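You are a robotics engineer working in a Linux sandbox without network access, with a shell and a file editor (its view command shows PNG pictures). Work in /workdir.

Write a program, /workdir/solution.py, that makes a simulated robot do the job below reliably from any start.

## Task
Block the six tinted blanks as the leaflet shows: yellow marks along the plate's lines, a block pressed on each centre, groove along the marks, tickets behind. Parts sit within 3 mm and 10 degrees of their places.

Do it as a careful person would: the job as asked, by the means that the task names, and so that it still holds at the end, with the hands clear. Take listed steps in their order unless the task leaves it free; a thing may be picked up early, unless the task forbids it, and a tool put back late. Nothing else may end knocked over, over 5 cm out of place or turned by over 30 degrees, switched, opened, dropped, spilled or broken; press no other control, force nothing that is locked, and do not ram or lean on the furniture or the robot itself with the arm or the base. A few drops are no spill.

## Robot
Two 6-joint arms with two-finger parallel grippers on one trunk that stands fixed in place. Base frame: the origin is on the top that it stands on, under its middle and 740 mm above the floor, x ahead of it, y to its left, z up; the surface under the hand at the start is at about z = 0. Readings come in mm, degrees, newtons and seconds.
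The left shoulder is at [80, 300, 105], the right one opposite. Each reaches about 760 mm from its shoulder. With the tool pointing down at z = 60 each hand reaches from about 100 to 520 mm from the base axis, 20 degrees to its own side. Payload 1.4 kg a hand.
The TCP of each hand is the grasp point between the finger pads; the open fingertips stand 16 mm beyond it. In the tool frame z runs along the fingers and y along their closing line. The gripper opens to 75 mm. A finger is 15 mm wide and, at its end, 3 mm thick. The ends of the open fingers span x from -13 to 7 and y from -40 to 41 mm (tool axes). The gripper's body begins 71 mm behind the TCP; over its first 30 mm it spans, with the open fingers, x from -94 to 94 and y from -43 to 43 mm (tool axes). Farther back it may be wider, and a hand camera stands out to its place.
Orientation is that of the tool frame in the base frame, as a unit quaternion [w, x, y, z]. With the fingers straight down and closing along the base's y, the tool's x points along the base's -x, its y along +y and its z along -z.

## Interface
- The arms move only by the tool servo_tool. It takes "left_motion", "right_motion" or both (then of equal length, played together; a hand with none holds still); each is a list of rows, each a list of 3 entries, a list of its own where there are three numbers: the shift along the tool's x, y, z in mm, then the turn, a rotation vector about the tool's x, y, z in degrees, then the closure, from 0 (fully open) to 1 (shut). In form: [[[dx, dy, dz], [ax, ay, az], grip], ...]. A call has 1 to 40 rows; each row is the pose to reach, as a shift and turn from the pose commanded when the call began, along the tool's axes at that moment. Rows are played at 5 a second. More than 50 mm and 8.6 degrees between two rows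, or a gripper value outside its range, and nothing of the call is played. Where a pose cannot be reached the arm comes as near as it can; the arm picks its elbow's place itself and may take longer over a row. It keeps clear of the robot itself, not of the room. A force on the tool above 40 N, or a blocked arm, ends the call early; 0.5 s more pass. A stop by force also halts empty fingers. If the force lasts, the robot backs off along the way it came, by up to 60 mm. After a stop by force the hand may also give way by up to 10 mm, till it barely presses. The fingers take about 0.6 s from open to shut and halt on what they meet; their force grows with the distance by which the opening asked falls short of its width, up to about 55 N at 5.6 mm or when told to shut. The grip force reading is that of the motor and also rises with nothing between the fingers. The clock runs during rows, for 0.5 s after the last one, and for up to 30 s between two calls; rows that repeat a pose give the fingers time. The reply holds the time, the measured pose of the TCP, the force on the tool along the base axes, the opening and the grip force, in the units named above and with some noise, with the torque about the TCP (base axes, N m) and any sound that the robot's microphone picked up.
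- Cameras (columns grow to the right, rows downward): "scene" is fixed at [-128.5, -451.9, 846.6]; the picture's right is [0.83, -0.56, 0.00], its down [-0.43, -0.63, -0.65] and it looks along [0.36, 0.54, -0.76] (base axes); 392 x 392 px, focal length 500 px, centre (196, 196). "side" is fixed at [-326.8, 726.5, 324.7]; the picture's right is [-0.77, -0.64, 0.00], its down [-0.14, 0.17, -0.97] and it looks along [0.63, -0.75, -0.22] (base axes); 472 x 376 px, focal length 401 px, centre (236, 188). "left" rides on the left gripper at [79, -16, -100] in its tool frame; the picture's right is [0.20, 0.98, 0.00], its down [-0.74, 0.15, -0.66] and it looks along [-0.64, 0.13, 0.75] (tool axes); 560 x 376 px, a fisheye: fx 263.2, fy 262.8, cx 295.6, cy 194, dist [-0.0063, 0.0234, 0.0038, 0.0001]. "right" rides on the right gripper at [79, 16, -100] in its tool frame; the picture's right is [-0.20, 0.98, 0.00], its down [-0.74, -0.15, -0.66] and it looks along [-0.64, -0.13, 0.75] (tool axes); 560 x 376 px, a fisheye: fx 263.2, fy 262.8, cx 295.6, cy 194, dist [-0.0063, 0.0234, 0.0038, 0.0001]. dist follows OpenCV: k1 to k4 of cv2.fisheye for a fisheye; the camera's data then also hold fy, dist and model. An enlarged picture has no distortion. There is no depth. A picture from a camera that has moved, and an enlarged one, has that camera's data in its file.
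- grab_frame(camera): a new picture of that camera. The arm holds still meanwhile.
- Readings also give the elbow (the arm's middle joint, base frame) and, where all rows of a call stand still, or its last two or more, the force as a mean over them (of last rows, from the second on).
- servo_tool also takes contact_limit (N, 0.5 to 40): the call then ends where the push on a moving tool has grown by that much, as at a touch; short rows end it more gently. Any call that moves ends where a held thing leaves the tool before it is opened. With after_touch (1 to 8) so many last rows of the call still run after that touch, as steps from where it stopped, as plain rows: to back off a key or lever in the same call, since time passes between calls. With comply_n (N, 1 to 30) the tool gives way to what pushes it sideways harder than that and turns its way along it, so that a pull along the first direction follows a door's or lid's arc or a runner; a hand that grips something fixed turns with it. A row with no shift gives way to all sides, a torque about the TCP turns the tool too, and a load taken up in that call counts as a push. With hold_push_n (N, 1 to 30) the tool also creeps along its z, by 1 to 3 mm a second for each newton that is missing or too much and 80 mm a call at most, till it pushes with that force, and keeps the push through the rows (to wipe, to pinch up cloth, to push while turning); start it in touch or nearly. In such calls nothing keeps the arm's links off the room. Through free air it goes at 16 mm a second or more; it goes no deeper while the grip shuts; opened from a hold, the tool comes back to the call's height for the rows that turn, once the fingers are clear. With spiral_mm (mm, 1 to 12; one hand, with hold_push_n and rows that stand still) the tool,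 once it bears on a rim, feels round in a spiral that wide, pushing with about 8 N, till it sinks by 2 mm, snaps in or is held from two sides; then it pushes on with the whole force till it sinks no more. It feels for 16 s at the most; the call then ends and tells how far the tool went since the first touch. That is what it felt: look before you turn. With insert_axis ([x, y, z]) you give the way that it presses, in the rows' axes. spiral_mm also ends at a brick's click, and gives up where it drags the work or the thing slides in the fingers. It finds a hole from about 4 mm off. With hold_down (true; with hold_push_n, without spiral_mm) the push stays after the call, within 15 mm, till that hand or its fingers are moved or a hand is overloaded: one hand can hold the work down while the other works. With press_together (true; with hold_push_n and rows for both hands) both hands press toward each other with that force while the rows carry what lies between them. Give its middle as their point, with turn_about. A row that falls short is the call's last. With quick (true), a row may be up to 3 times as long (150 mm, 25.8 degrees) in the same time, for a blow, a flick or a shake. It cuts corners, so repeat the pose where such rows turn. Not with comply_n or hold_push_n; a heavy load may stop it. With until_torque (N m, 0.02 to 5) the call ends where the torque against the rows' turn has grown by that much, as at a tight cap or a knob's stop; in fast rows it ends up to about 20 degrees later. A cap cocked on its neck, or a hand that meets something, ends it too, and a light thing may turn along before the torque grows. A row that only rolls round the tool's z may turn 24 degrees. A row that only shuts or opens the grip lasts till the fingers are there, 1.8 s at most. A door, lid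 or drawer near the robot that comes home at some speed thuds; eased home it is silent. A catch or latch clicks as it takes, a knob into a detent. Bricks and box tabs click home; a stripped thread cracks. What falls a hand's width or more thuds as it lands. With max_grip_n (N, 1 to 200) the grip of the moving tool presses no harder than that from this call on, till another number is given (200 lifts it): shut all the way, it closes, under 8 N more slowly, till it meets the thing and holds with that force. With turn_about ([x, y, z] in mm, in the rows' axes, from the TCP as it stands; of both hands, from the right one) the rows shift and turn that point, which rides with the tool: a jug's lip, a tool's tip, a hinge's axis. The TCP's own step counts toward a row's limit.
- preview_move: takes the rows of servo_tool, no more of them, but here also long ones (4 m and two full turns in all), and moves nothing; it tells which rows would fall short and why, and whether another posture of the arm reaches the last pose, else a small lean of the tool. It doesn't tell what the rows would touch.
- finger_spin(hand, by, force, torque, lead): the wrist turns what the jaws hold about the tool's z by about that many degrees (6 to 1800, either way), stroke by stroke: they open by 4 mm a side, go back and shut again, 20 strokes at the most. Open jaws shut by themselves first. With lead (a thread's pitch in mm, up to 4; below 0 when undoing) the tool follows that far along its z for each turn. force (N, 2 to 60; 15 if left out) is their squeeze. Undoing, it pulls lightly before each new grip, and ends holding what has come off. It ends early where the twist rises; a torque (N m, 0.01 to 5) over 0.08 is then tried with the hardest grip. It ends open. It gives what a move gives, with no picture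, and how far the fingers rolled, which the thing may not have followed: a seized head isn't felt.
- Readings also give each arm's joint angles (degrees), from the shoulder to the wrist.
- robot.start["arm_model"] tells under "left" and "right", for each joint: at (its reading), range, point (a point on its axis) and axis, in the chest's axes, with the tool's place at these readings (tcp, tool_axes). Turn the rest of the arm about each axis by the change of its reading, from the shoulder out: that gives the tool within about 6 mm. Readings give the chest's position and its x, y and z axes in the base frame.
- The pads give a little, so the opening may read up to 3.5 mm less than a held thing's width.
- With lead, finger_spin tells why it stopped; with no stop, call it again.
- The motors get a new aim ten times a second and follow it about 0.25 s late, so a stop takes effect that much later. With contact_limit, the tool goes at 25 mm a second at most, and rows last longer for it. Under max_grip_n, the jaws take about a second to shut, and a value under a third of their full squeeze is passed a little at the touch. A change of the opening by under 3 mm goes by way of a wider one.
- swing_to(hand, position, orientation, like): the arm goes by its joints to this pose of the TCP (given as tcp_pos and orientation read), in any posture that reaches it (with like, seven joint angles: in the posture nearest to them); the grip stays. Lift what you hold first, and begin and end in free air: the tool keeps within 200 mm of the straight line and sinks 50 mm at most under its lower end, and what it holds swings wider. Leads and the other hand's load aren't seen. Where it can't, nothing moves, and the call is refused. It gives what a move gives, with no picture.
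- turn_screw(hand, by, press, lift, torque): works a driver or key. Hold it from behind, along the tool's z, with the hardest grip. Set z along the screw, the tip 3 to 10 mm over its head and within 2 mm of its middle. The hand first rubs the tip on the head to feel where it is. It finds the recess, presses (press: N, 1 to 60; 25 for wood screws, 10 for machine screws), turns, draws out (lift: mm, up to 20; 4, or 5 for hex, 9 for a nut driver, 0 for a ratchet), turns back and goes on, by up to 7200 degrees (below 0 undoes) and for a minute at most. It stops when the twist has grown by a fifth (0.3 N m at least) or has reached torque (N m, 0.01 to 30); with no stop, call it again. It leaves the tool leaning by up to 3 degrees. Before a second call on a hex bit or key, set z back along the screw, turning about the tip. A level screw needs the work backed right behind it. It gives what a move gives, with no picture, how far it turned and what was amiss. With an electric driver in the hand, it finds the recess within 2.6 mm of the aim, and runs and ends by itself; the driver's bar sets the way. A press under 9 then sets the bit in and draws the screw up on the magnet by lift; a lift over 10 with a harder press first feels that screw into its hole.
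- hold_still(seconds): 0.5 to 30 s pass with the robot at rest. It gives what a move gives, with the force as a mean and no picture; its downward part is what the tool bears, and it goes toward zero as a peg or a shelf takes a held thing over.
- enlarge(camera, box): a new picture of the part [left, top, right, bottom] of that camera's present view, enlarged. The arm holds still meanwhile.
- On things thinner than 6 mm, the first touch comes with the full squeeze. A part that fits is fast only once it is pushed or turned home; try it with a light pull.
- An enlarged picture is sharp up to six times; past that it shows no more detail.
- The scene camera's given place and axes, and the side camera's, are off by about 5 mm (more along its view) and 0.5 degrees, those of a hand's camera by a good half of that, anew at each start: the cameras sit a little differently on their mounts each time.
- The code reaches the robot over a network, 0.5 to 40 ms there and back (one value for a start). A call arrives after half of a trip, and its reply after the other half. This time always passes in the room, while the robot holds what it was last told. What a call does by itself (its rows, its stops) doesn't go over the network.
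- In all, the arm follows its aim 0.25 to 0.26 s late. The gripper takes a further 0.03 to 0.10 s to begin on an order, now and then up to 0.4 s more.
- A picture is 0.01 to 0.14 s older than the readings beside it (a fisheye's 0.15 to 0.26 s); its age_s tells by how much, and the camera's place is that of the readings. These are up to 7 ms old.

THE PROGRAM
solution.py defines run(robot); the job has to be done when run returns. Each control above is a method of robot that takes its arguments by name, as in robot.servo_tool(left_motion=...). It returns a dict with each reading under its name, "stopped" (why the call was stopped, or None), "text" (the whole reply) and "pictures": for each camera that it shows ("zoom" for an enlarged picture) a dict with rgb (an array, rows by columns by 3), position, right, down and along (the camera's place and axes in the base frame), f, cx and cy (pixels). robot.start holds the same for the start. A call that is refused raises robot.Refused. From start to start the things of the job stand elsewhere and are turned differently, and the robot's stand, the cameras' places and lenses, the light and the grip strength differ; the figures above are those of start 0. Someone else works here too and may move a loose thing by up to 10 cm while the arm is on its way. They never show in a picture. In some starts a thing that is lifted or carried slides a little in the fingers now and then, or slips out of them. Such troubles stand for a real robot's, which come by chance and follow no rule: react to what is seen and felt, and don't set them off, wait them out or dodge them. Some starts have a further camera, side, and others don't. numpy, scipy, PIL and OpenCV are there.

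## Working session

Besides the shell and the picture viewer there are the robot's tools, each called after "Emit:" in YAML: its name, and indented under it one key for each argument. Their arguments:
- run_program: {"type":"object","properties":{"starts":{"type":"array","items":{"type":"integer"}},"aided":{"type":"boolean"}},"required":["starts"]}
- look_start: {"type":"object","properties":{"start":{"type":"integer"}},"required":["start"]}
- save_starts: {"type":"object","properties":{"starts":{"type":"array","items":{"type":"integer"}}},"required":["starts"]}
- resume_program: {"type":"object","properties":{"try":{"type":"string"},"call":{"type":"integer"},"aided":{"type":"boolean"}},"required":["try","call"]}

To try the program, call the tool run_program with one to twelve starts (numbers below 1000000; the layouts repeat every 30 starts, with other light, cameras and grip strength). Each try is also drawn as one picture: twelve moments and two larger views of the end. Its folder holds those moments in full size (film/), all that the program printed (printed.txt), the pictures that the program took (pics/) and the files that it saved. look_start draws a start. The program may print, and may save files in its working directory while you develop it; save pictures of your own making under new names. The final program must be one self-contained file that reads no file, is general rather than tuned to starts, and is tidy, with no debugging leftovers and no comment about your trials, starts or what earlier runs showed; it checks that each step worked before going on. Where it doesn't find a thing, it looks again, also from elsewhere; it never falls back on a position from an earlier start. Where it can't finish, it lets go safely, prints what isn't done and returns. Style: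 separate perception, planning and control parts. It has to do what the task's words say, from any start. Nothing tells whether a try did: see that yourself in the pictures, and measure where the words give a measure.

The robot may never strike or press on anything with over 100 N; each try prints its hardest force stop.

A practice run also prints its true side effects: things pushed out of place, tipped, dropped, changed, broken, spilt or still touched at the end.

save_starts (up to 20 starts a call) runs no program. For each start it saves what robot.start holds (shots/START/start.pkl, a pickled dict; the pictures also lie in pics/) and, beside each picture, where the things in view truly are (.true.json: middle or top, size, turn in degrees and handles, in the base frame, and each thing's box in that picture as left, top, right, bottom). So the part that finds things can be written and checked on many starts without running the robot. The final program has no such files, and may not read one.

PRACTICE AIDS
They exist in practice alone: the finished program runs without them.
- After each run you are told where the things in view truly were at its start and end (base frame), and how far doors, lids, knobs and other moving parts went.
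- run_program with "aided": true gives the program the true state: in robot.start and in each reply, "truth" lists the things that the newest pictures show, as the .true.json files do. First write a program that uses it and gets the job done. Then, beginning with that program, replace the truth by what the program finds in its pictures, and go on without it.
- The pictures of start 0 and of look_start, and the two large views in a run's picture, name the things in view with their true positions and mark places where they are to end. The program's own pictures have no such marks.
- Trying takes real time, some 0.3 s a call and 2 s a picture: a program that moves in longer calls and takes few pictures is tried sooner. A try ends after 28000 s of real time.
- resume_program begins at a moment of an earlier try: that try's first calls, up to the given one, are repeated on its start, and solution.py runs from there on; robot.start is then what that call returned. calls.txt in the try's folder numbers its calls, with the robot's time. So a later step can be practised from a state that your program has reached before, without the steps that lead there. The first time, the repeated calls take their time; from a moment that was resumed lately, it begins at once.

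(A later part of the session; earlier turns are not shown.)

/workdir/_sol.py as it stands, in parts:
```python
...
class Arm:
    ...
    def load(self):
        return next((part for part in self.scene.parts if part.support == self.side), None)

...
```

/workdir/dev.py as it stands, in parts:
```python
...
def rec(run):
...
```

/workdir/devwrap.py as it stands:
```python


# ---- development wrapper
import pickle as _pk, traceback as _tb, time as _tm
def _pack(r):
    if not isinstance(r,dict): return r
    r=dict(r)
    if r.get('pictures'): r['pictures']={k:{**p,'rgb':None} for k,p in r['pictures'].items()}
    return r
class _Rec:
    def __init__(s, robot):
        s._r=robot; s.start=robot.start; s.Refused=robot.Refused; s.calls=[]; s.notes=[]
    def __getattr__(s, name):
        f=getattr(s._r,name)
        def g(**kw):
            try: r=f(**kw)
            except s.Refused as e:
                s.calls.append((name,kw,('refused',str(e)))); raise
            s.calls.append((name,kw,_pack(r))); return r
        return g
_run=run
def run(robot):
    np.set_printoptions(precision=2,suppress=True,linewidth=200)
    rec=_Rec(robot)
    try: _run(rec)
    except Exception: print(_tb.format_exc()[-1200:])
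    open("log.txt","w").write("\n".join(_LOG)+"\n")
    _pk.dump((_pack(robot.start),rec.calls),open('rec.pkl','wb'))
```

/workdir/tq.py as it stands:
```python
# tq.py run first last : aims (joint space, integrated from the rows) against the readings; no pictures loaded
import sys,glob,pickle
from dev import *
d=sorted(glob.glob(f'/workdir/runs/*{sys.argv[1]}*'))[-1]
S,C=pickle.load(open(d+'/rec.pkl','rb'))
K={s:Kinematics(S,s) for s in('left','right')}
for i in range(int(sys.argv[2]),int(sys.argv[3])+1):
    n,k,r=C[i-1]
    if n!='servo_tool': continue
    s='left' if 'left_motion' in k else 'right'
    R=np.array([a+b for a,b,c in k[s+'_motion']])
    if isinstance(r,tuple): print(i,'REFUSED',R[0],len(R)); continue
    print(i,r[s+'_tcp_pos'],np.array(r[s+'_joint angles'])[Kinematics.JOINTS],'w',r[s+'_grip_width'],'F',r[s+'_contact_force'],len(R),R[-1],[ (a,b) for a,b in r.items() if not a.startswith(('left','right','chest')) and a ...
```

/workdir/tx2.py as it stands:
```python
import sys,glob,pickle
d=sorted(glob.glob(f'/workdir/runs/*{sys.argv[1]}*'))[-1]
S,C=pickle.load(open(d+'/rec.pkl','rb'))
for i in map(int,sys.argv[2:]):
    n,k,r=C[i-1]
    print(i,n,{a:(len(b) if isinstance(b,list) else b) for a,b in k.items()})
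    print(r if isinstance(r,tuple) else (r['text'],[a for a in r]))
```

```bash
cd /workdir; python3 tq.py 041_start374 296 306 | cut -c1-200; python3 tq.py 041_start380 376 386 | cut -c1-200; python3 tx2.py 041_start305 483 | cut -c1-700; python3 - <<'E'
import glob,pickle,numpy as np
W=[]
for d in sorted(glob.glob('/workdir/runs/03[178]_*')+glob.glob('/workdir/runs/041_*')):
    S,C=pickle.load(open(d+'/rec.pkl','rb'))
    for i,(n,k,r) in enumerate(C):
        if 'max_grip_n' in k and not isinstance(r,tuple):
            s='left' if 'left_motion' in k else 'right'
            nxt=next(c[2] for c in C[i+1:] if c[0]=='servo_tool')
            W.append((d[-12:],i+1,k['max_grip_n'],r[s+'_grip_width'],r[s+'_gripper_force'],nxt[s+'_grip_width'],round(r['time']-C[i-1][2].get('time',0),1)))
B=[w for w in W if w[2]==55]
print(len(B),np.percentile([w[3] for w in B],[0,1,10,50,90,99,100]))
for w in B:
    if w[3]>14.5: print(w)
for w in W:
    if w[2]!=55 and (56<w[3] or 2<w[3]<52): print(w)
E
```

```text
297 [81.7, 655.0, 58.5] [-87.   25.4  88.   62.6  91.1   8.4] w 28.5 F [0.5, 0.5, 1.1] 18 [-256.29  125.82   39.4    -2.81   -0.26   -3.98] []
300 [83.5, 654.8, 34.4] [-86.8  26.4  92.1  57.3  90.8   7.6] w 28.5 F [0.2, 3.3, 1.2] 4 [ 2.83 -3.78 23.29  0.47 -0.07  1.22] []
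303 [83.8, 654.1, 33.9] [-86.9  26.5  92.1  57.4  90.5   7.7] w 17.4 F [1.4, -2.1, -0.8] 3 [-1.1   2.2  -4.14 -0.21 -0.38 -0.39] []
304 [83.4, 654.2, 34.0] [-86.9  26.4  92.1  57.4  90.5   7.7] w 28.1 F [0.3, 0.0, -1.0] 3 [ 0.76 -0.25  0.45  0.15  0.17 -0.17] []
305 [83.7, 653.3, 58.3] [-86.9  25.6  87.9  63.   90.4   7.8] w 28.1 F [0.4, -3.2, -2.9] 3 [ -2.75  -0.05 -32.77   0.19  -0.73  -0.17] []
376 [154.3, -197.1, 62.0] [ 74.3  48.9  50.   76.1  89.3 107.5] w 28.5 F [3.0, -3.8, 0.4] 2 [ 2.   -1.6   3.35  0.6  -0.11 -0.48] []
377 [156.0, -197.1, 38.3] [ 74.   49.6  54.2  71.9  88.9 107.4] w 28.5 F [0.4, -2.4, 1.3] 3 [-3.26  5.2  37.81 -2.38  0.15 -0.11] []
380 [158.1, -196.3, 37.6] [ 74.   49.6  54.3  71.9  89.7 107.5] w 28.5 F [1.3, -3.8, 0.6] 3 [-1.32 -0.99 -8.02  0.61 -0.6  -0.03] []
383 [157.9, -196.0, 37.2] [ 74.   49.6  54.3  72.   89.7 107.5] w 20.5 F [-0.4, 1.3, 0.3] 3 [-0.69  0.03  0.25  0.07 -0.24  0.03] []
384 [157.8, -196.5, 37.7] [ 74.   49.6  54.2  72.   89.7 107.5] w 27.4 F [0.6, 0.2, -0.2] 3 [-0.01  0.39  0.37 -0.11 -0.03 -0.  ] []
385 [157.7, -196.0, 60.1] [ 74.   50.1  48.1  77.7  89.7 107.5] w 27.4 F [-1.8, 5.0, -2.3] 4 [  0.03   0.53 -18.2   -1.12  -0.36  -0.01] []
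483 servo_tool {'right_motion': 5}
("time: 521.5\nleft_tcp_pos: [208.7, 415.2, 154.8]\nleft_orientation: [-0.007, -0.329, 0.944, 0.026]\nleft_contact_force: [1.0, 0.1, -0.9]\nleft_torque: [0.04, 0.0, 0.01]\nleft_grip_width: 28.6\nleft_gripper_force: 0.2\nleft_joint angles: [-35.7, -8.5, 0.0, 105.7, 82.7, 93.1, 2.7]\nleft_elbow: [44.0, 288.9, 365.9]\nright_tcp_pos: [126.8, -218.1, 35.1]\nright_orientation: [0.01, 0.072, 0.997, 0.009]\nright_contact_force: [-1.0, -0.6, 0.7]\nright_torque: [-0.06, 0.05, 0.06]\nright_grip_width: 27.5\nright_gripper_force: 0.0\nright_joint angles: [34.3, -31.8, 0.0, 147.8, 62.6, 89.9, 42.6]\nright_elbow: [-38.1, -367.1, 328.9]\nright hand out of reach, approached as far as the arm can: row 4 (row 
292 [13.2 13.3 13.3 13.5 13.6 13.7 20.5]
('041_start374', 303, 55.0, 17.4, 58.9, 28.1, 279.8)
('041_start380', 383, 55.0, 20.5, 59.0, 27.4, 359.2)
```

```bash
cd /workdir && ls && wc -l src/*.py && cat build.sh
```

```text
_sol.py
ac.py
al.py
am.py
am2.py
at.py
b1.py
b2.py
b3.py
b4.py
b5.py
ba.py
ba2.pkl
ba2.py
ba3.pkl
ba3.py
ba4.py
bp.pkl
bp.py
build.sh
c1.py
c2.py
c3.py
c4.py
c5.py
c6.py
c7.py
cam.py
camlib.py
cr.py
dev.py
devlog.py
devwrap.py
dv.pkl
dv.py
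dv2.py
e1.py
ed.py
ends.py
ends2.py
find1.py
g1.py
g2.py
g3.py
h1.py
h2.py
hb
hb1.py
hb2.py
hb3.py
hb4.py
hb5.py
hb6.py
hc
hc1.py
hc3.py
hc6.py
j1.py
j2.py
j3.py
j4.py
j5.py
j6.py
kin.py
kinlib.py
lag.py
lg.pkl
lg.py
lg2.py
lg3.py
lint.py
mc.py
mk1.py
mont.py
o1.py
o2.py
o3.py
o4.py
o5.py
pics
pl1.py
pl2.py
pl3.py
pl4.py
pl5.py
pl5b.py
pl6.py
pl7.py
pl8.py
plates.pkl
plot.py
pv1.py
q1.py
q2.py
q3.py
q4.py
q5.py
q6.py
ra.py
ra2.py
ra3.py
reach.py
rp.py
rp2.py
runs
shots
show.py
sm.py
smoke.py
solution.py
src
src_020
src_024
src_025b
src_031
src_036
src_038
st.py
start0
t1.py
t2.py
t3.py
t4.py
t5.py
t6.py
t7.py
t8.py
tab.py
tq.py
tx.py
tx2.py
v
views.pkl
x1.py
x2.py
x3.py
x4.py
x5.py
x6.py
x7.py
x8.py
x9.py
xlib.py
xr.py
zs.py
   223 src/10_geometry.py
    85 src/20_edges.py
   156 src/22_models.py
   200 src/30_trace.py
   251 src/32_scene.py
   141 src/34_spot.py
   200 src/36_eyes.py
   178 src/40_plan.py
   243 src/50_control.py
   176 src/60_handle.py
   268 src/70_job.py
  2121 total
#!/bin/bash
cd /workdir; cat src/*.py $1 devlog.py devwrap.py > solution.py; python3 -c "import ast;ast.parse(open('solution.py').read())"; python3 lint.py
```

```bash
cd /workdir && cat src/60_handle.py src/70_job.py
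```

```text
class Handler:
    """Picks up and sets down parts, steering each step by the hand's camera.

    A goal is a function that gives a part's pose to be, as the estimate now has it.
    """

    PRESS = 24.0             # newtons on a block

    def __init__(self, scene, eyes):
        self.scene, self.eyes = scene, eyes

    def pick(self, part, plan):
        arm, how = plan.arm, HANDLING[part.kind]
        point = carry(inverse(plan.grip), (0, 0, how.contact))

        def grasp(height=0.0):
            return shift(z=height) @ self.scene.pose(part) @ plan.grip

        arm.set_opening(how.opening)
        arm.travel(grasp(HOVER))
        self.eyes.follow(arm, part)
        if distance(arm.pose, grasp()) > 2.5:
            arm.move(grasp(HOVER - 4), pace=0.5)
        arm.move(grasp(1), pace=0.4, free=False)
        for _ in range(4):
            self.eyes.follow(arm, part)
            miss = carry(arm.pose, point) - carry(grasp(), point)
            if max(np.linalg.norm(miss[:2]), abs(miss[2])) < how.slack:
                break
            arm.nudge(grasp(), point, 0.9)
            arm.level(grasp(), point)
        if np.linalg.norm(miss) > 5:
            raise Setback(f"the fingers do not get round the {part}")
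        arm.grip(0, max_grip_n=how.squeeze)
        if not self.holds(arm, part):
            raise Setback(f"the fingers missed the {part}")
        self.scene.put(part, self.scene.pose(part), arm.side)
        part.local = between_pads(part.local, part.kind, how.contact)
        arm.move(shift(z=HOVER) @ arm.pose, pace=0.4)
        self.eyes.follow(arm, part)

    @staticmethod
    def holds(arm, part):
        return not arm.slipped and -4.5 < arm.opening - HANDLING[part.kind].width < 1.5

    @staticmethod
    def hand_for(arm, pose, lead=(0, 0, 0)):
        """The hand's pose with its load at a pose, and where in the hand the load's lead lies."""
        return pose @ inverse(arm.load.local), carry(arm.load.local, lead)

    def miss(self, part, pose, lead=(0, 0, 0)):
        """How far a part's lead is from where it would be with the part at a pose."""
        return carry(self.scene.pose(part), lead) - carry(pose, lead)

    def place(self, arm, goal, base=None):
        """Brings the held part home to its goal. A block has a base, the blank that it goes on."""
        part = arm.load
        arm.travel(self.hand_for(arm, shift(z=HOVER + 5) @ goal())[0])
        self.eyes.follow(arm, part, base)
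        if base:
            self.stick(arm, goal, base)
        else:
            self.insert(arm, goal)

    def leave(self, arm, goal, base=None):
        """Lets go of a part at its goal, and sees that it stays."""
        part = arm.load
        self.release(arm, goal())
        self.eyes.follow(arm, part, base)

    def steer(self, arm, goal, lead, within, looks, base=None):
        """Brings the held part's lead over a goal, so that the shoulder alone can lower it there.

        Tells whether that came right within so many looks.
        """
        part, height = arm.load, 13.0 if base else 10.0
        for look in range(looks):
            target = self.hand_for(arm, goal(), lead)
            if look == 0 or np.abs(arm.misaim(*target)).max() > 6:
                arm.poise(*target, height)
            else:
                arm.nudge(*target, 0.7 * within, height)
            self.eyes.follow(arm, part, base)
            if np.abs(arm.misaim(*self.hand_for(arm, goal(), lead))).max() < within * (1 + look / 6):
                return True
        return False

    def stick(self, arm, goal, base):
        """Presses a block onto its blank. The pad takes at the first touch, so it aims well."""
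        part = arm.load
        for within in np.linspace(1.1, 1.8, 6):
            if self.steer(arm, goal, (0, 0, 0), 0.55, 7, base):
                arm.swing(*self.hand_for(arm, shift(z=5) @ goal()))
                self.eyes.follow(arm, part, base)
                touches = self.miss(part, goal())[2] < 1.5
                if touches or np.linalg.norm(arm.misaim(*self.hand_for(arm, goal()))) < within:
                    break
        else:
            raise Setback(f"the {part} could not be steered over its blank")
        try:
            arm.swing_on(*self.hand_for(arm, shift(z=-3) @ goal()))
            self.press(arm, part)
        except Setback:
            self.release(arm, goal())        # lifting it now would lift the blank as well
            raise

    def press(self, arm, part):
        force = self.PRESS
        for _ in range(4):
            arm.push(force, part.local[:3, 3], seconds=2)
            felt = arm.force[2]
            if felt > self.PRESS - 4:
                break
            force += min(5, self.PRESS - felt)
        arm.push(0, part.local[:3, 3])
        if felt < self.PRESS / 2:
            raise Setback(f"the {part} met nothing to be pressed on")

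    def insert(self, arm, goal):
        """Lowers a blank between its pins, or a ticket into its slot with one corner first.

        Where it comes down on a rim, it is lifted and tried again, a little to one side.
        """
        part = arm.load
        if part.kind == "ticket":
            near = np.sign(part.local[0, 0])
            lead, tilt, depth, within = near * TICKET_HALF * X, near * 3.0, SLOT_DEPTH, 0.5
        else:
            lead, tilt, depth, within = np.zeros(3), 0.0, PIN_TOP - PLATE_SEAT_TOP - 2, 0.7
        for aside in 2 * [(0, 0), (0, 0), (0, 0.6), (0, -0.6), (0.7, 0), (-0.7, 0)]:
            entry = shift(*aside, depth) @ shift(*lead) @ turn(Y, tilt) @ shift(*-lead)
            self.steer(arm, lambda: goal() @ entry, lead, within, 4)
            arm.swing(*self.hand_for(arm, shift(z=2) @ goal() @ entry, lead))
            arm.swing_on(*self.hand_for(arm, shift(z=-5.5) @ goal() @ entry, lead))
            self.eyes.follow(arm, part)
            miss = self.miss(part, goal() @ entry, lead)
            if miss[2] < -1.5 and np.linalg.norm(miss[:2]) < 4 and self.sink(arm, goal):
                return
        raise Setback(f"the {part} does not go into its place")

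    def sink(self, arm, goal):
        """Lets a part that has entered its place go all the way down. Tells whether it did."""
        for beyond in (1, 3, 6):
            if self.miss(arm.load, goal())[2] < 1.5:
                break
            arm.move(self.hand_for(arm, shift(z=-beyond) @ goal())[0], pace=0.15, free=False)
            self.eyes.follow(arm, arm.load)
        miss = self.miss(arm.load, goal())
        return miss[2] < 2.7 and np.linalg.norm(miss[:2]) < 4

    def release(self, arm, pose):
        """Opens the fingers and rises, leaving the held part at about a pose."""
        part = arm.load
        self.scene.put(part, pose)
        if part.kind == "block":
            arm.grip(HANDLING["block"].width + 2.5)        # it settles on the dome between the pads
        self.withdraw(arm, part)

    @staticmethod
    def withdraw(arm, part):
        arm.grip(HANDLING[part.kind].opening)
        arm.move(shift(z=HOVER) @ arm.pose, pace=0.5)

    def put_back(self, arm, origin):
        """Returns the held part to where it came from: by sight if it can, else by the readings."""
        try:
            self.place(arm, origin)
            self.leave(arm, origin)
        except Setback:
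            if arm.load:
                hand = self.hand_for(arm, origin())[0]
                arm.travel(shift(z=HOVER) @ hand)
                arm.move(hand, pace=0.2, free=False)
                self.release(arm, origin())


# ======================================================================================
# The job
# ======================================================================================

@dataclass(eq=False)
class Place:
    """Where a part is to end, in the plate's frame. A block's place lies on a blank's."""

    name: str
    kind: str
    colour: str
    local: np.ndarray
    base: object = None
    pressed: bool = False    # whether a block has been pressed on here
    tries: int = 0
    failed: list = field(default_factory=list)       # the hand's grasp poses in the tries that failed


def leaflet_steps():
    """The places, in the leaflet's order: blanks, red blocks, blue blocks, tickets."""
    blanks, blocks = [], []
    for (colour, x), row in zip(ROWS.items(), ("front", "back")):
        seats = [Place(f"the {row} {tint} blank", "blank", tint, flat(x, y, 90, PLATE_SEAT_TOP))
                 for tint, y in COLUMNS.items()]
        blanks += seats
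        blocks.append([Place(f"the block on {seat.name}", "block", colour, shift(z=BLANK_TOP) @ seat.local, seat)
                       for seat in seats])
    tickets = [Place(f"the {tint} ticket", "ticket", tint, flat(SLOT_X, y, -90, PLATE_TOP))
               for tint, y in COLUMNS.items()]
    return [blanks, *blocks, tickets]


class Job:
    TRIES, ROUNDS = 7, 3     # for each place, and for the whole job
    ANGLES = ((0, 0), 0), ((90, 0), 0), ((-80, 0), 0), ((0, 120), 30), ((0, -120), -30)     # to look from
    SWEEP = list(itertools.product((250, 430), range(-300, 501, 200)))

    def __init__(self, robot):
        self.scene = Scene()
        self.left, self.right = self.arms = [Arm(robot, side, self.scene) for side in ("left", "right")]
        self.eyes = Eyes(robot, self.scene)
        self.handler = Handler(self.scene, self.eyes)
        self.steps = leaflet_steps()
        self.active, self.rough, self.angles = None, {}, list(self.ANGLES)

    # ---- looking round

    def middle(self, name):
        """The middle (x, y) of a fixture, as well as it is known."""
        frame = self.scene.frame(name) if name in self.scene.fixtures else flat(*self.rough[name])
        return carry(frame, FIXTURES[name].middle)[:2]

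    def engage(self, arm):
        """Parks the other arm before this one goes to work."""
        if arm is not self.active:
            if arm is self.left:
                self.right.travel(parking(self.right, self.middle("right board")[1] - 45))
            else:
                self.left.travel(parking(self.left, self.middle("plate")[1] + 80))
            self.active = arm

    def overlook(self, point, away, swing=0, first=None):
        """Brings a hand's camera over a point and gives its arm, or None if neither gets there."""
        for arm in sorted(self.arms, key=lambda arm: arm is not (first or self.active)):
            pose = viewpoint(arm, np.r_[point[:2], PLATE_TOP], away, swing)
            if pose is not None:
                self.engage(arm)
                if not arm.meets_robot(route(arm, pose))[1]:
                    arm.travel(pose)
                    return arm
        return None

    def find_fixtures(self):
        """Spots the plate and the boards from afar, then makes sure of each from close by."""
        self.rough = spot_fixtures(self.eyes.fixed_view("scene"))
        for name, first in (("plate", self.left), ("left board", self.left), ("right board", self.right)):
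            middles = [self.middle(name)]
            if name != "plate":
                middles.append(carry(self.scene.frame("plate"), (*BESIDE[name], 0))[:2])
            for point in [middle + offset for offset, _ in self.angles for middle in middles] + self.SWEEP:
                arm = self.overlook(point, 330, first=first)
                if arm and self.eyes.find_fixture(arm, name, point):
                    break
            else:
                raise Setback(f"the {name} cannot be found")
            if name != "plate":
                self.eyes.discover(self.eyes.look(arm), arm, self.middle(name), 170)

    def take_stock(self, *hints):
        """Looks from one place after another, first near the hints, until every part is known."""
        middles = [self.middle(name) for name in self.scene.fixtures]
        views = [(centre + offset, swing) for group in (hints, middles)
                 for offset, swing in self.angles for centre in group]
        for point, swing in views:
            if not self.scene.missing():
                return
            arm = self.overlook(point, 260, swing)
            if arm:
                self.eyes.discover(self.eyes.look(arm), arm, point, 170)

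    def inspect(self):
        """Looks over the plate once more, and forgets the parts that do not show where they were."""
        for y in COLUMNS.values():
            point = carry(self.scene.frame("plate"), (30, y, 0))
            arm = next(filter(None, (self.overlook(point, away) for away in (200, 260, 330))), None)
            if arm:
                view = self.eyes.look(arm)
                for part in [part for part in self.scene.parts
                             if part.support == "plate" and abs(part.local[1, 3] - y) < 40]:
                    if not self.eyes.measure(self.eyes.close_on(view, arm, [part]), part):
                        self.scene.parts.remove(part)
        self.take_stock(self.middle("plate"))

    # ---- what is where

    def occupants(self, place):
        """The parts that stand on a place, well or badly."""
        pose, room = self.scene.frame("plate") @ place.local, 2 * BLANK_RADIUS if place.kind == "blank" else 30
        return [part for part in self.scene.all_of(place.kind)
                if part.support not in self.scene.arms and distance(self.scene.pose(part), pose) < room]

    def holder(self, place):
        """The part that fills a place as the leaflet asks, or None."""
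        if place.base and not (place.pressed and self.holder(place.base)):
            return None
        for part in self.occupants(place):
            if part.colour == place.colour:
                miss = inverse(self.goal(place)) @ self.scene.pose(part)
                period = 360 if part.kind == "ticket" else 180
                if np.linalg.norm(miss[:3, 3]) < 2.9 and abs(wrap(yaw_of(miss), period)) < 8:
                    return part
        return None

    def goal(self, place):
        """The pose for a place's part. A block goes on its blank's centre, erring toward the seat's."""
        pose = self.scene.frame("plate") @ place.local
        if not place.base:
            return pose
        centre = self.scene.pose(self.occupants(place.base)[0]) @ shift(z=BLANK_TOP)
        return shift(*0.25 * (pose - centre)[:2, 3]) @ centre

    def is_stuck(self, part):
        """Whether a blank has a block on it, or a block has been pressed on. One that fell is loose."""
        pose, plate = self.scene.pose(part), self.scene.frame("plate")
        if part.kind == "blank":
            return any(distance(pose, self.scene.pose(block)) < BLANK_RADIUS for block in self.scene.all_of("block"))
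        return any(place.pressed and distance(pose, plate @ place.local) < 12
                   for place in itertools.chain(*self.steps))

    def open_places(self, step):
        """The places of a step that are still to be filled, and can be."""
        return [place for place in step if not self.holder(place) and place.tries < self.TRIES
                and (not place.base or self.holder(place.base))]

    def placed_parts(self):
        return [self.holder(place) for step in self.steps for place in step]

    # ---- doing it

    def next_move(self, places):
        """The part, place and plan to go on with, for some places of one step; or None."""
        def plan(part, place):
            if part.colour != place.colour or any(other is not part for other in self.occupants(place)):
                return None
            return plan_transfer(self.scene, part, self.goal(place), self.arms,
                                 self.occupants(place.base) if place.base else [], place.failed)

        placed = self.placed_parts()
        parts = [part for part in self.scene.all_of(places[0].kind)
                 if part not in placed and not self.is_stuck(part)]
        plans = [[plan(part, place) for place in places] for part in parts]
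        costs = np.array([[plan.cost ** 2 if plan else 1e6 for plan in row] for row in plans])
        moves = [(parts[i], places[j], plans[i][j])
                 for i, j in zip(*linear_sum_assignment(costs.reshape(len(parts), len(places)))) if plans[i][j]]
        return min(moves, key=lambda move: move[2].cost + 5 * (move[2].arm is not self.active), default=None)

    def transfer(self, part, place, plan):
        """Takes a part to its place. After a setback it frees the hand and finds the part anew."""
        arm, support, local = plan.arm, part.support, part.local
        base = place.base and self.holder(place.base)
        on_base = base and part in self.occupants(place)

        def origin():
            return self.scene.frame(support) @ local

        def goal():
            return self.goal(place) @ plan.flip

        self.engage(arm)
        if not (arm.has_room(origin() @ plan.grip) and arm.has_room(goal() @ plan.grip)):
            return
        place.tries, place.pressed = place.tries + 1, False
        try:
            self.handler.pick(part, plan)
            if on_base and not self.eyes.still_there(arm, base):      # the pad holds: the blank came along
                self.handler.place(arm, origin)
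                self.handler.press(arm, part)
            else:
                self.handler.place(arm, goal, base)
            place.pressed = bool(base)
            self.handler.leave(arm, goal, base)
        except Setback as setback:
            print(f"Trying again for {place.name}: {setback}")
            place.failed.append(origin() @ plan.grip)
            doubtful = {part, setback.part or part}
            hints = [self.scene.pose(other)[:2, 3] for other in doubtful]
            if arm.load and self.handler.holds(arm, part):
                self.handler.put_back(arm, origin)
                hints.append(origin()[:2, 3])
            else:
                self.handler.withdraw(arm, part)
            self.scene.parts = [other for other in self.scene.parts if other not in doubtful]
            self.take_stock(*hints)

    def review(self, places):
        """No way to fill these places is seen, so all parts that are not in place are sought anew."""
        print(f"Looking again for {places[0].name}")
        for place in places:
            place.tries += 2
        placed = self.placed_parts()
        self.scene.parts = [part for part in self.scene.parts if part in placed]
        self.angles.append(self.angles.pop(0))
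        self.take_stock()

    def work(self):
        for _ in range(self.ROUNDS):
            try:
                self.find_fixtures()
                self.take_stock()
                while places := next(filter(None, map(self.open_places, self.steps)), None):
                    if move := self.next_move(places):
                        self.transfer(*move)
                    else:
                        self.review(places)
                self.inspect()
                if not any(map(self.open_places, self.steps)):
                    return
            except Setback as setback:
                print(f"Starting over: {setback}")
                self.let_go()

    def let_go(self):
        """Lowers whatever is still held onto what lies under it, and leaves it there."""
        arm = self.active
        if arm and arm.load:
            part, pose = arm.load, self.scene.pose(arm.load)
            drop = max(0.0, pose[2, 3] - self.scene.floors(pose[None, :2, 3])[0])
            self.scene.parts.remove(part)
            with suppress(Setback):
                arm.move(shift(z=-drop) @ arm.pose, pace=0.2, free=False)
            with suppress(Setback):
                self.handler.withdraw(arm, part)

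    def finish(self):
        if self.active:
            with suppress(Setback):
                self.active.travel(parking(self.active, -1000 * self.active.sign))
        for place in itertools.chain(*self.steps):
            if not self.holder(place):
                print(f"Not done: {place.name}")


def run(robot):
    job = Job(robot)
    job.work()
    job.finish()
```

```bash
cd /workdir && cat src/10_geometry.py src/20_edges.py src/22_models.py
```

```text
"""Block six tinted lens blanks on the blocking plate, as the leaflet shows.

The arms' readings are off by millimetres and degrees, so every grasp and every placing is
steered by the hand camera: edge models of the plate, the boards, the parts and the fingers are
traced in each picture. Lengths are in mm, angles in degrees, poses are 4 x 4 matrices.
"""
import itertools
from contextlib import suppress
from dataclasses import dataclass, field
from functools import lru_cache

import cv2
import numpy as np
from scipy import ndimage
from scipy.optimize import linear_sum_assignment
from scipy.spatial import ConvexHull
from scipy.spatial.transform import Rotation


class Setback(Exception):
    """A step did not work, perhaps because a part was not where it was thought to be."""

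    def __init__(self, reason, part=None):
        super().__init__(reason)
        self.part = part


# ======================================================================================
# Geometry
# ======================================================================================

X, Y, Z = np.eye(3)


def shift(x=0.0, y=0.0, z=0.0):
    pose = np.eye(4)
    pose[:3, 3] = x, y, z
    return pose


def twist(vector):
    """The pose with the shift vector[:3] and the rotation vector vector[3:]."""
    pose = shift(*vector[:3])
    pose[:3, :3] = cv2.Rodrigues(np.radians(np.asarray(vector[3:6], float)))[0]
    return pose


def untwist(pose):
    return np.r_[pose[:3, 3], Rotation.from_matrix(pose[:3, :3]).as_rotvec(degrees=True)]


def turn(axis, degrees):
    return twist(np.r_[0, 0, 0, axis * degrees])


def flat(x, y, yaw, z=0.0):
    return shift(x, y, z) @ turn(Z, yaw)


def inverse(pose):
    return np.linalg.inv(pose)


def carry(pose, points):
    return np.asarray(points, float) @ pose[:3, :3].T + pose[:3, 3]


def unit(vectors):
    vectors = np.asarray(vectors, float)
    return vectors / np.maximum(np.linalg.norm(vectors, axis=-1, keepdims=True), 1e-9)


def wrap(degrees, period=360.0):
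    return (degrees + period / 2) % period - period / 2


def yaw_of(pose):
    return np.degrees(np.arctan2(pose[1, 0], pose[0, 0]))


def distance(a, b):
    """How far apart two poses are, seen from above."""
    return float(np.linalg.norm(a[:2, 3] - b[:2, 3]))


@dataclass
class Solid:
    """A convex body, kept as its bounding planes and as points along its edges."""

    planes: np.ndarray
    wire: np.ndarray

    @classmethod
    def hull(cls, corners):
        corners = np.array(corners, float)
        planes = np.unique(ConvexHull(corners).equations.round(4), axis=0)
        touching = (np.abs(corners @ planes[:, :3].T + planes[:, 3]) < 0.05).astype(int)
        pairs = corners[np.argwhere(np.triu(touching @ touching.T >= 2, 1))]
        wire = [np.linspace(a, b, 2 + int(np.linalg.norm(b - a) / 6)) for a, b in pairs]
        return cls(planes, np.unique(np.concatenate(wire), axis=0))

    @classmethod
    def box(cls, xs, ys, zs):
        return cls.hull(list(itertools.product(xs, ys, zs)))

    @classmethod
    def drum(cls, x, y, radii, zs, sides=16):
        """An upright cylinder; radii is one number or the two half axes of an oval."""
        angles = np.arange(sides) * 2 * np.pi / sides
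        ring = np.c_[np.cos(angles), np.sin(angles)] * radii + [x, y]
        return cls.hull([(*point, z) for point in ring for z in zs])

    def at(self, pose):
        return Solid(self.planes @ inverse(pose), carry(pose, self.wire))

    def clearance(self, points):
        """A lower bound of each point's distance from the body; negative inside."""
        return (points @ self.planes[:, :3].T + self.planes[:, 3]).max(axis=-1)

    def gap(self, other):
        return min(self.clearance(other.wire).min(), other.clearance(self.wire).min())

    def hides(self, eye, points, margin):
        """Whether the body, grown by the margin, lies between the eye and each point."""
        start = self.planes[:, :3] @ eye + self.planes[:, 3] - margin
        slope = (points - eye) @ self.planes[:, :3].T
        slope = np.where(np.abs(slope) < 1e-9, 1e-9, slope)
        crossing = -start / slope
        enters = np.where(slope < 0, crossing, 0.0).max(axis=-1)
        leaves = np.where(slope > 0, crossing, 1.0).min(axis=-1)
        return enters < np.minimum(leaves, 1.0)


class Kinematics:
    """Forward and inverse kinematics of one arm, for many postures at a time.

    errors holds by how much the six joints read off, then the shift and the tilt of the arm's foot.
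    """

    JOINTS, EXACT = [0, 1, 3, 4, 5, 6], np.zeros(11)
    SHOULDER, ELBOW, WRIST, ROLL = 1, 2, [3, 4, 5], 5

    def __init__(self, start, side):
        model = start["arm_model"][side]
        chest = np.eye(4)
        chest[:3, :3] = np.array(start["chest axes"]).T
        chest[:3, 3] = start["chest position"]
        self.rest = np.array(model["at"])[self.JOINTS]
        self.limits = np.array(model["range"], float)[self.JOINTS]
        self.limits[self.ELBOW, 0] += 6.0        # the arm is not steady when nearly straight
        self.points = carry(chest, model["point"])[self.JOINTS]
        self.axes = unit(np.array(model["axis"])[self.JOINTS] @ chest[:3, :3].T)
        tool = shift(*model["tcp"])
        tool[:3, :3] = Rotation.from_matrix(np.array(model["tool_axes"]).T).as_matrix()
        self.tool = chest @ tool
        self.base = self.points[0]

    def _links(self, joints, errors):
        """The motion of each link away from the rest posture."""
        angles = np.radians(joints + errors[:6] - self.rest)
        motion, links = shift(*self.base) @ twist(np.r_[errors[6:], 0]) @ shift(*-self.base), []
        for k, (point, axis) in enumerate(zip(self.points, self.axes)):
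            cross = np.cross(np.eye(3), axis)
            angle = angles[..., k, None, None]
            spin = np.eye(3) + np.sin(angle) * cross + (1 - np.cos(angle)) * (cross @ cross)
            step = np.zeros(spin.shape[:-2] + (4, 4))
            step[..., :3, :3], step[..., :3, 3], step[..., 3, 3] = spin, point - spin @ point, 1
            motion = motion @ step
            links.append(motion)
        return links

    def forward(self, joints, errors=EXACT):
        return self._links(np.asarray(joints, float), errors)[-1] @ self.tool

    def _rates(self, links, points):
        """For each joint, the velocity of a point of the hand and the hand's spin, per radian."""
        rates = []
        for link, point, axis in zip(links, self.points, self.axes):
            direction = link[..., :3, :3] @ axis
            pivot = link[..., :3, :3] @ point + link[..., :3, 3]
            rates.append(np.concatenate([np.cross(direction, points - pivot), direction], axis=-1))
        return np.stack(rates, axis=-2)

    def rates(self, joints, point, errors=EXACT):
        return self._rates(self._links(joints, errors), point)

    def azimuth(self, point):
        offset = np.asarray(point)[..., :2] - self.base[:2]
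        return np.degrees(np.arctan2(offset[..., 1], offset[..., 0]))

    def _seed(self, poses):
        heading = self.azimuth(poses[:, :3, 3] - 150 * poses[:, :3, 2])
        facing = np.degrees(np.arctan2(-poses[:, 0, 1], poses[:, 1, 1]))
        joints = np.tile(self.rest, (len(poses), 1))
        joints[:, 0] = heading * np.sign(self.axes[0, 2])
        joints[:, self.ROLL] = wrap(facing - heading) * np.sign(self.axes[self.ROLL, 2])
        return joints

    def solve(self, poses, errors=EXACT, seed=None):
        """Joint readings for a stack of poses, and how far each stays from the joints' ends.

        That margin is negative for a pose out of reach.
        """
        poses = np.reshape(poses, (-1, 4, 4))
        joints = self._seed(poses) if seed is None else np.tile(seed, (len(poses), 1))
        lever = 200.0
        for _ in range(25):
            links = self._links(joints, errors)
            tool = links[-1] @ self.tool
            spin = Rotation.from_matrix(poses[:, :3, :3] @ tool[:, :3, :3].transpose(0, 2, 1))
            error = np.c_[poses[:, :3, 3] - tool[:, :3, 3], lever * spin.as_rotvec()]
            miss = np.linalg.norm(error, axis=1)
            if miss.max() < 0.01:
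                break
            rates = self._rates(links, tool[:, :3, 3]) * np.repeat([1, lever], 3)
            normal = rates @ rates.transpose(0, 2, 1) + 4.0 * np.eye(6)
            step = np.degrees(np.linalg.solve(normal, rates @ error[..., None])[..., 0])
            joints = joints + step * np.minimum(1, 25 / (np.abs(step).max(axis=1) + 1e-9))[:, None]
            joints[:, self.ELBOW] = np.clip(joints[:, self.ELBOW], *self.limits[self.ELBOW])
        joints[:, self.ROLL] = wrap(joints[:, self.ROLL])
        room = np.minimum(joints - self.limits[:, 0], self.limits[:, 1] - joints)
        room[:, self.ELBOW] /= 4
        return joints, np.where(miss < 0.3, room.min(axis=1), -miss)


# ======================================================================================
# Models: the edges that a camera can trace on each thing, and the room that it fills
# ======================================================================================

LIGHT, YELLOW, RED, BLUE = range(4)      # picture channels
HIGHER, LOWER, EITHER = 1, -1, 0         # the channel inside an edge, against outside


class Edges:
    """Sample points along edges, as a table with one row for each point.

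    tangent runs along the edge and inward points to the thing's side of it. With a width, the
    edge is a stripe. With faces, the normals on its two sides, it counts only as a silhouette.
    With clear, it counts only where so many mm behind it hold nothing of the thing itself.
    """

    COLUMNS = ("point", "tangent", "inward", "faces", "channel", "sign", "width", "clear")

    def __init__(self, **columns):
        self.__dict__.update(columns)

    @classmethod
    def sample(cls, points, tangent, inward, sign, channel=LIGHT, width=0.0, faces=(0, 0), clear=0.0):
        count = len(points)
        rows = lambda value: np.broadcast_to(value, (count, 3)).astype(float)
        return cls(point=rows(points), tangent=unit(rows(tangent)), inward=unit(rows(inward)),
                   faces=np.stack([rows(face) for face in faces], axis=1),
                   channel=np.full(count, channel), sign=np.full(count, sign),
                   width=np.full(count, float(width)), clear=np.full(count, float(clear)))

    @classmethod
    def line(cls, a, b, spacing, inward, sign, **looks):
        a, b = np.array(a, float), np.array(b, float)
        count = max(1, round(np.linalg.norm(b - a) / spacing))
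        share = (np.arange(count)[:, None] + 0.5) / count
        return cls.sample(a + share * (b - a), b - a, inward, sign, **looks)

    @classmethod
    def stripe(cls, a, b, spacing, width, sign=LOWER, **looks):
        across = np.cross(np.subtract(b, a), Z)
        return cls.line(a, b, spacing, across, sign, width=width, **looks)

    @classmethod
    def rectangle(cls, xs, ys, z, spacing, sign, **looks):
        corners = [np.array([xs[i], ys[j], z], float) for i, j in ((0, 0), (1, 0), (1, 1), (0, 1))]
        return cls.join(cls.line(a, b, spacing, np.cross(Z, b - a), sign, **looks)
                        for a, b in zip(corners, corners[1:] + corners[:1]))

    @classmethod
    def rim(cls, centre, radii, count, sign, end=None, **looks):
        """A level circle or oval. With end (Z or -Z) it is that end of a drum, in silhouette."""
        angles = (np.arange(count) + 0.5) * 2 * np.pi / count
        radii = np.r_[np.broadcast_to(radii, 2), 0]
        spokes = np.c_[np.cos(angles), np.sin(angles), np.zeros(count)]
        tangent = np.cross(Z, spokes) * radii
        outward = unit(np.cross(tangent, Z))
        if end is None:
            return cls.sample(spokes * radii + centre, tangent, -outward, sign, **looks)
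        return cls.sample(spokes * radii + centre, tangent, -outward - end, sign,
                          faces=(outward, end), clear=25, **looks)

    @classmethod
    def join(cls, tables):
        tables = list(tables)
        return cls(**{name: np.concatenate([getattr(table, name) for table in tables])
                      for name in cls.COLUMNS})

    def __len__(self):
        return len(self.point)

    def __getitem__(self, rows):
        return Edges(**{name: getattr(self, name)[rows] for name in self.COLUMNS})

    def at(self, pose):
        spin = pose[:3, :3].T
        return Edges(point=carry(pose, self.point), tangent=self.tangent @ spin,
                     inward=self.inward @ spin, faces=self.faces @ spin,
                     channel=self.channel, sign=self.sign, width=self.width, clear=self.clear)

    def facing(self, eye):
        """Which rows can show from there, by the faces on their two sides."""
        toward = np.einsum("nkj,nj->nk", self.faces, eye - self.point)
        return toward.prod(axis=1) <= 0


@dataclass
class Model:
    edges: Edges
    solids: list
    slab: list = field(default_factory=list)      # more of its body, which hides nothing

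    @property
    def middle(self):
        return self.slab[0].wire.mean(axis=0)


COLUMNS = {"grey": 80.0, "brown": 0.0, "green": -80.0}     # the plate's y for each tint
ROWS = {"red": -40.0, "blue": 40.0}                        # the plate's x for each block colour
PLATE_OUTLINE = (-85.0, 114.8), (-125.0, 125.0)
PLATE_TOP, PLATE_SEAT_TOP, PIN_TOP, SLOT_TOP = 10.0, 22.0, 28.0, 23.0
SEAT_RADIUS, PIN_OFFSET, SLOT_X, SLOT_DEPTH = 18.55, 21.3, 100.0, SLOT_TOP - PLATE_TOP
BOARD_OUTLINE, LINER = ((-124.5, 144.8), (-31.7, 99.7)), ((-120.0, 10.0), (55.9, 98.2))
BOARD_TOP, LINER_TOP, BOARD_SEAT_TOP, HOLDER_TOP = 7.6, 9.4, 20.0, 21.0
BOARD_SEATS, BOARD_HOLDERS, HOLDER_Y = (-85.0, 0.0, 85.0), (31.3, 101.5, 136.5), 65.0
BLANK_RADIUS, BLANK_RIM, BLANK_TOP = 27.6, 5.0, 8.0
MARK_TOP, MARK_WIDTH, DOT_RADIUS, DOT_X = 8.35, 1.5, 2.2, 20.1
FLANGE, PAD, FLANGE_TOP = (12.5, 9.47), 0.6, 2.85
HUB_RADIUS, BLOCK_TOP, GROOVE_HALF, GROOVE_FLOOR = 7.47, 13.85, 1.42, 11.25
TICKET_HALF, TICKET_HEIGHT, TICKET_THICKNESS = 30.0, 50.0, 1.1
TICKET_TINT = [(x, 0, z) for x in range(-24, 25, 4) for z in (20, 24, 48)] + [
    (x, 0, z) for x in (-28.2, 28.2) for z in range(28, 47, 3)]          # points on its tinted card
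TICKET_LABEL = [(x, 0, z) for x in range(-22, 23, 4) for z in (30, 43)]  # and on its pale label
BLANK_TINT = [(x, y, BLANK_TOP - 1) for x in range(-18, 19, 4) for y in (-17, -13, 13, 17)]
FINGER_END = 16.0
DOWN = np.diag([-1.0, 1.0, -1.0, 1.0])                     # fingers down, closing along y


def mirrored(model):
    flip = np.diag([1.0, -1.0, 1.0, 1.0])
    return Model(model.edges.at(flip), [solid.at(flip) for solid in model.solids],
                 [solid.at(flip) for solid in model.slab])


def plate_model():
    """The plate about the middle of its six seats, x away from the robot."""
    edges = [Edges.rectangle(*PLATE_OUTLINE, PLATE_TOP, 5, HIGHER)]
    solids = []
    for x, y in itertools.product(ROWS.values(), COLUMNS.values()):
        edges.append(Edges.rim((x, y, PLATE_SEAT_TOP), SEAT_RADIUS, 16, EITHER))
        solids.append(Solid.drum(x, y, SEAT_RADIUS, (PLATE_TOP, PLATE_SEAT_TOP)))
        for dx, dy in itertools.product((-PIN_OFFSET, PIN_OFFSET), repeat=2):
            solids.append(Solid.drum(x + dx, y + dy, 2.5, (PLATE_TOP, PIN_TOP), sides=4))
    for x in ROWS.values():
        edges.append(Edges.stripe((x, -122, PLATE_TOP), (x, 122, PLATE_TOP), 3, 0.8))
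    letters = [((22, 43.8), (33, 43.8)), ((19.7, 34), (19.7, 41)),
               ((-60, 44.66), (-50, 44.66)), ((-48, 38), (-48, 42))]
    for (a, b), y in itertools.product(letters, (0, -80)):
        edges.append(Edges.stripe((*a, PLATE_TOP), (*b, PLATE_TOP), 2, 2.5).at(shift(y=y)))
    for y in COLUMNS.values():
        edges.append(Edges.stripe((SLOT_X, y - 29, SLOT_TOP), (SLOT_X, y + 29, SLOT_TOP), 4, 2.3))
        solids.append(Solid.box((SLOT_X - 5, SLOT_X + 5), (y - 35, y + 35), (PLATE_TOP, SLOT_TOP)))
    leaflet = Solid.hull([(x, y, z) for x, z in ((190, 0), (340, 265), (400, 0), (400, 265))
                          for y in (-350, 350)])
    return Model(Edges.join(edges), solids + [leaflet], [Solid.box(*PLATE_OUTLINE, (0, PLATE_TOP))])


def board_model(holders):
    """The left board about its middle seat, y away from the plate."""
    edges = [Edges.rectangle(*BOARD_OUTLINE, BOARD_TOP, 5, EITHER),
             Edges.rectangle(*LINER, LINER_TOP, 4, HIGHER, channel=YELLOW)]
    edges += [Edges.rim((x, 0, BOARD_SEAT_TOP), SEAT_RADIUS, 16, EITHER) for x in BOARD_SEATS]
    solids = [Solid.drum(x, 0, SEAT_RADIUS, (BOARD_TOP, BOARD_SEAT_TOP)) for x in BOARD_SEATS]
    solids += [Solid.box((x - 5, x + 5), (HOLDER_Y - 35, HOLDER_Y + 35), (BOARD_TOP, HOLDER_TOP))
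               for x in holders]
    slabs = [Solid.box(*BOARD_OUTLINE, (0, BOARD_TOP)), Solid.box(*LINER, (0, LINER_TOP))]
    return Model(Edges.join(edges), solids, slabs)


def blank_model():
    """A blank about the middle of its underside, x along the yellow marks."""
    def dome(x):
        return x, 0, MARK_TOP - (BLANK_TOP - BLANK_RIM) * (x / BLANK_RADIUS) ** 2

    edges = [Edges.rim((0, 0, 0), BLANK_RADIUS, 60, LOWER, end=-Z),
             Edges.rim((0, 0, BLANK_RIM), BLANK_RADIUS, 60, LOWER, end=Z)]
    edges += [Edges.stripe(dome(side * 4), dome(side * 16), 1.0, MARK_WIDTH, HIGHER, channel=YELLOW)
              for side in (-1, 1)]
    edges += [Edges.rim(dome(x), DOT_RADIUS, 6, HIGHER, channel=YELLOW) for x in (-DOT_X, 0, DOT_X)]
    return Model(Edges.join(edges), [Solid.drum(0, 0, BLANK_RADIUS, (0, BLANK_RIM))],
                 [Solid.drum(0, 0, 12, (0, BLANK_TOP), sides=8)])


def block_model(channel):
    """A block about the middle of its pad, x along the groove."""
    edges = [Edges.rim((0, 0, PAD), FLANGE, 64, HIGHER, end=-Z, channel=channel),
             Edges.rim((0, 0, FLANGE_TOP), FLANGE, 64, HIGHER, end=Z, channel=channel)]
    top = Edges.rim((0, 0, BLOCK_TOP), HUB_RADIUS, 56, HIGHER, end=Z, channel=channel)
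    edges.append(top[np.abs(top.point[:, 1]) > GROOVE_HALF + 0.3])
    for angle in range(0, 360, 10):
        side = Edges.line((HUB_RADIUS, 0, FLANGE_TOP + 4), (HUB_RADIUS, 0, GROOVE_FLOOR), 1.2, -X, HIGHER,
                          channel=channel, faces=(turn(Z, -5)[:3, 0], turn(Z, 5)[:3, 0]), clear=25)
        edges.append(side.at(turn(Z, angle)))
    solids = [Solid.drum(0, 0, FLANGE, (PAD, FLANGE_TOP)),
              Solid.drum(0, 0, HUB_RADIUS, (FLANGE_TOP, GROOVE_FLOOR))]
    arc = np.radians(np.linspace(-78, 78, 7))
    for s in (1, -1):
        edges += [Edges.line((-6, s * GROOVE_HALF, z), (6, s * GROOVE_HALF, z), 2, s * Y, HIGHER, channel=channel)
                  for z in (GROOVE_FLOOR, BLOCK_TOP)]
        solids.append(Solid.hull([(HUB_RADIUS * np.sin(a), s * HUB_RADIUS * np.cos(a), z)
                                  for a in arc for z in (GROOVE_FLOOR - 2, BLOCK_TOP)]))
    return Model(Edges.join(edges), solids)


def ticket_model():
    """A ticket about the middle of its lower edge, x along that edge."""
    half = np.array([TICKET_HALF, TICKET_THICKNESS / 2, TICKET_HEIGHT / 2])
    edges = []
    for run, one, other in ((X, Y, Z), (Y, Z, X), (Z, X, Y)):
        for a, b in itertools.product((one, -one), (other, -other)):
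            middle = (a + b + Z) * half
            edges.append(Edges.line(middle - run * half, middle + run * half, min(2.0, run @ half / 2),
                                    -(a + b) * half, EITHER, faces=(a, b)))
    label = Edges.rectangle((-26.65, 26.65), (27.6, 46.0), 0, 2.5, HIGHER).at(turn(X, 90))
    label.faces[:] = (0, 1, -0.08), (0, -1, -0.08)         # it does not show from near edge-on
    edges += [label.at(shift(y=side * half[1])) for side in (1, -1)]
    return Model(Edges.join(edges), [Solid.box(*zip((Z - 1) * half, (Z + 1) * half))])


@lru_cache(maxsize=None)
def hand_solids(opening):
    """The fingers at this opening and the gripper's body, in the tool frame."""
    levels = [(FINGER_END, -5, 3), (-12, -29, 7.5), (-71, -85, 31)]      # z, back's x, thickness
    fingers = [Solid.hull([(x, side * (opening / 2 + y), z) for z, back, thick in levels[k:k + 2]
                           for x, y in ((7, 0), (7, thick), (back, 0), (back, 3))])
               for k in (0, 1) for side in (1, -1)]
    return fingers + [Solid.box((-94, 10), (-94, 94), (-101, -71))]


def finger_edges(opening, side):
    """The outline of the open fingers as their camera sees it; side is 1 for the left hand."""
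    edges = []
    for s in (1, -1):
        def outline(a, b, share, inward):
            a, b = (np.array([x, s * (opening / 2 + y), z]) for x, y, z in (a, b))
            edges.append(Edges.line(a + share[0] * (b - a), a + share[1] * (b - a), 2, inward, LOWER))

        outline((7.1, 2.35, 16), (7.1, 7.48, -12.35), (0.12, 0.9), -s * Y)
        outline((7.1, 7.48, -12.35), (7.1, 22.47, -48), (0.08, 0.8), -s * Y)
        outline((-2.18, -0.55, 16), (-37.77, 1.34, -22), (0.1, 0.9), X + s * Y)
    return Edges.join(edges)


FIXTURES = {"plate": plate_model(), "left board": board_model(BOARD_HOLDERS),
            "right board": mirrored(board_model(()))}
ROBOT_FOOT = Solid.drum(0, 0, 38, (0, 150))
CAMERA_BRACKET = Solid.box((10, 94), (-43, 43), (-125, -71))
BLANK, TICKET = blank_model(), ticket_model()
BLOCKS = {"red": block_model(RED), "blue": block_model(BLUE)}
BLOCKED_BLANK = Model(BLANK.edges, BLANK.solids + [solid.at(shift(z=BLANK_TOP)) for solid in BLOCKS["red"].solids])
```

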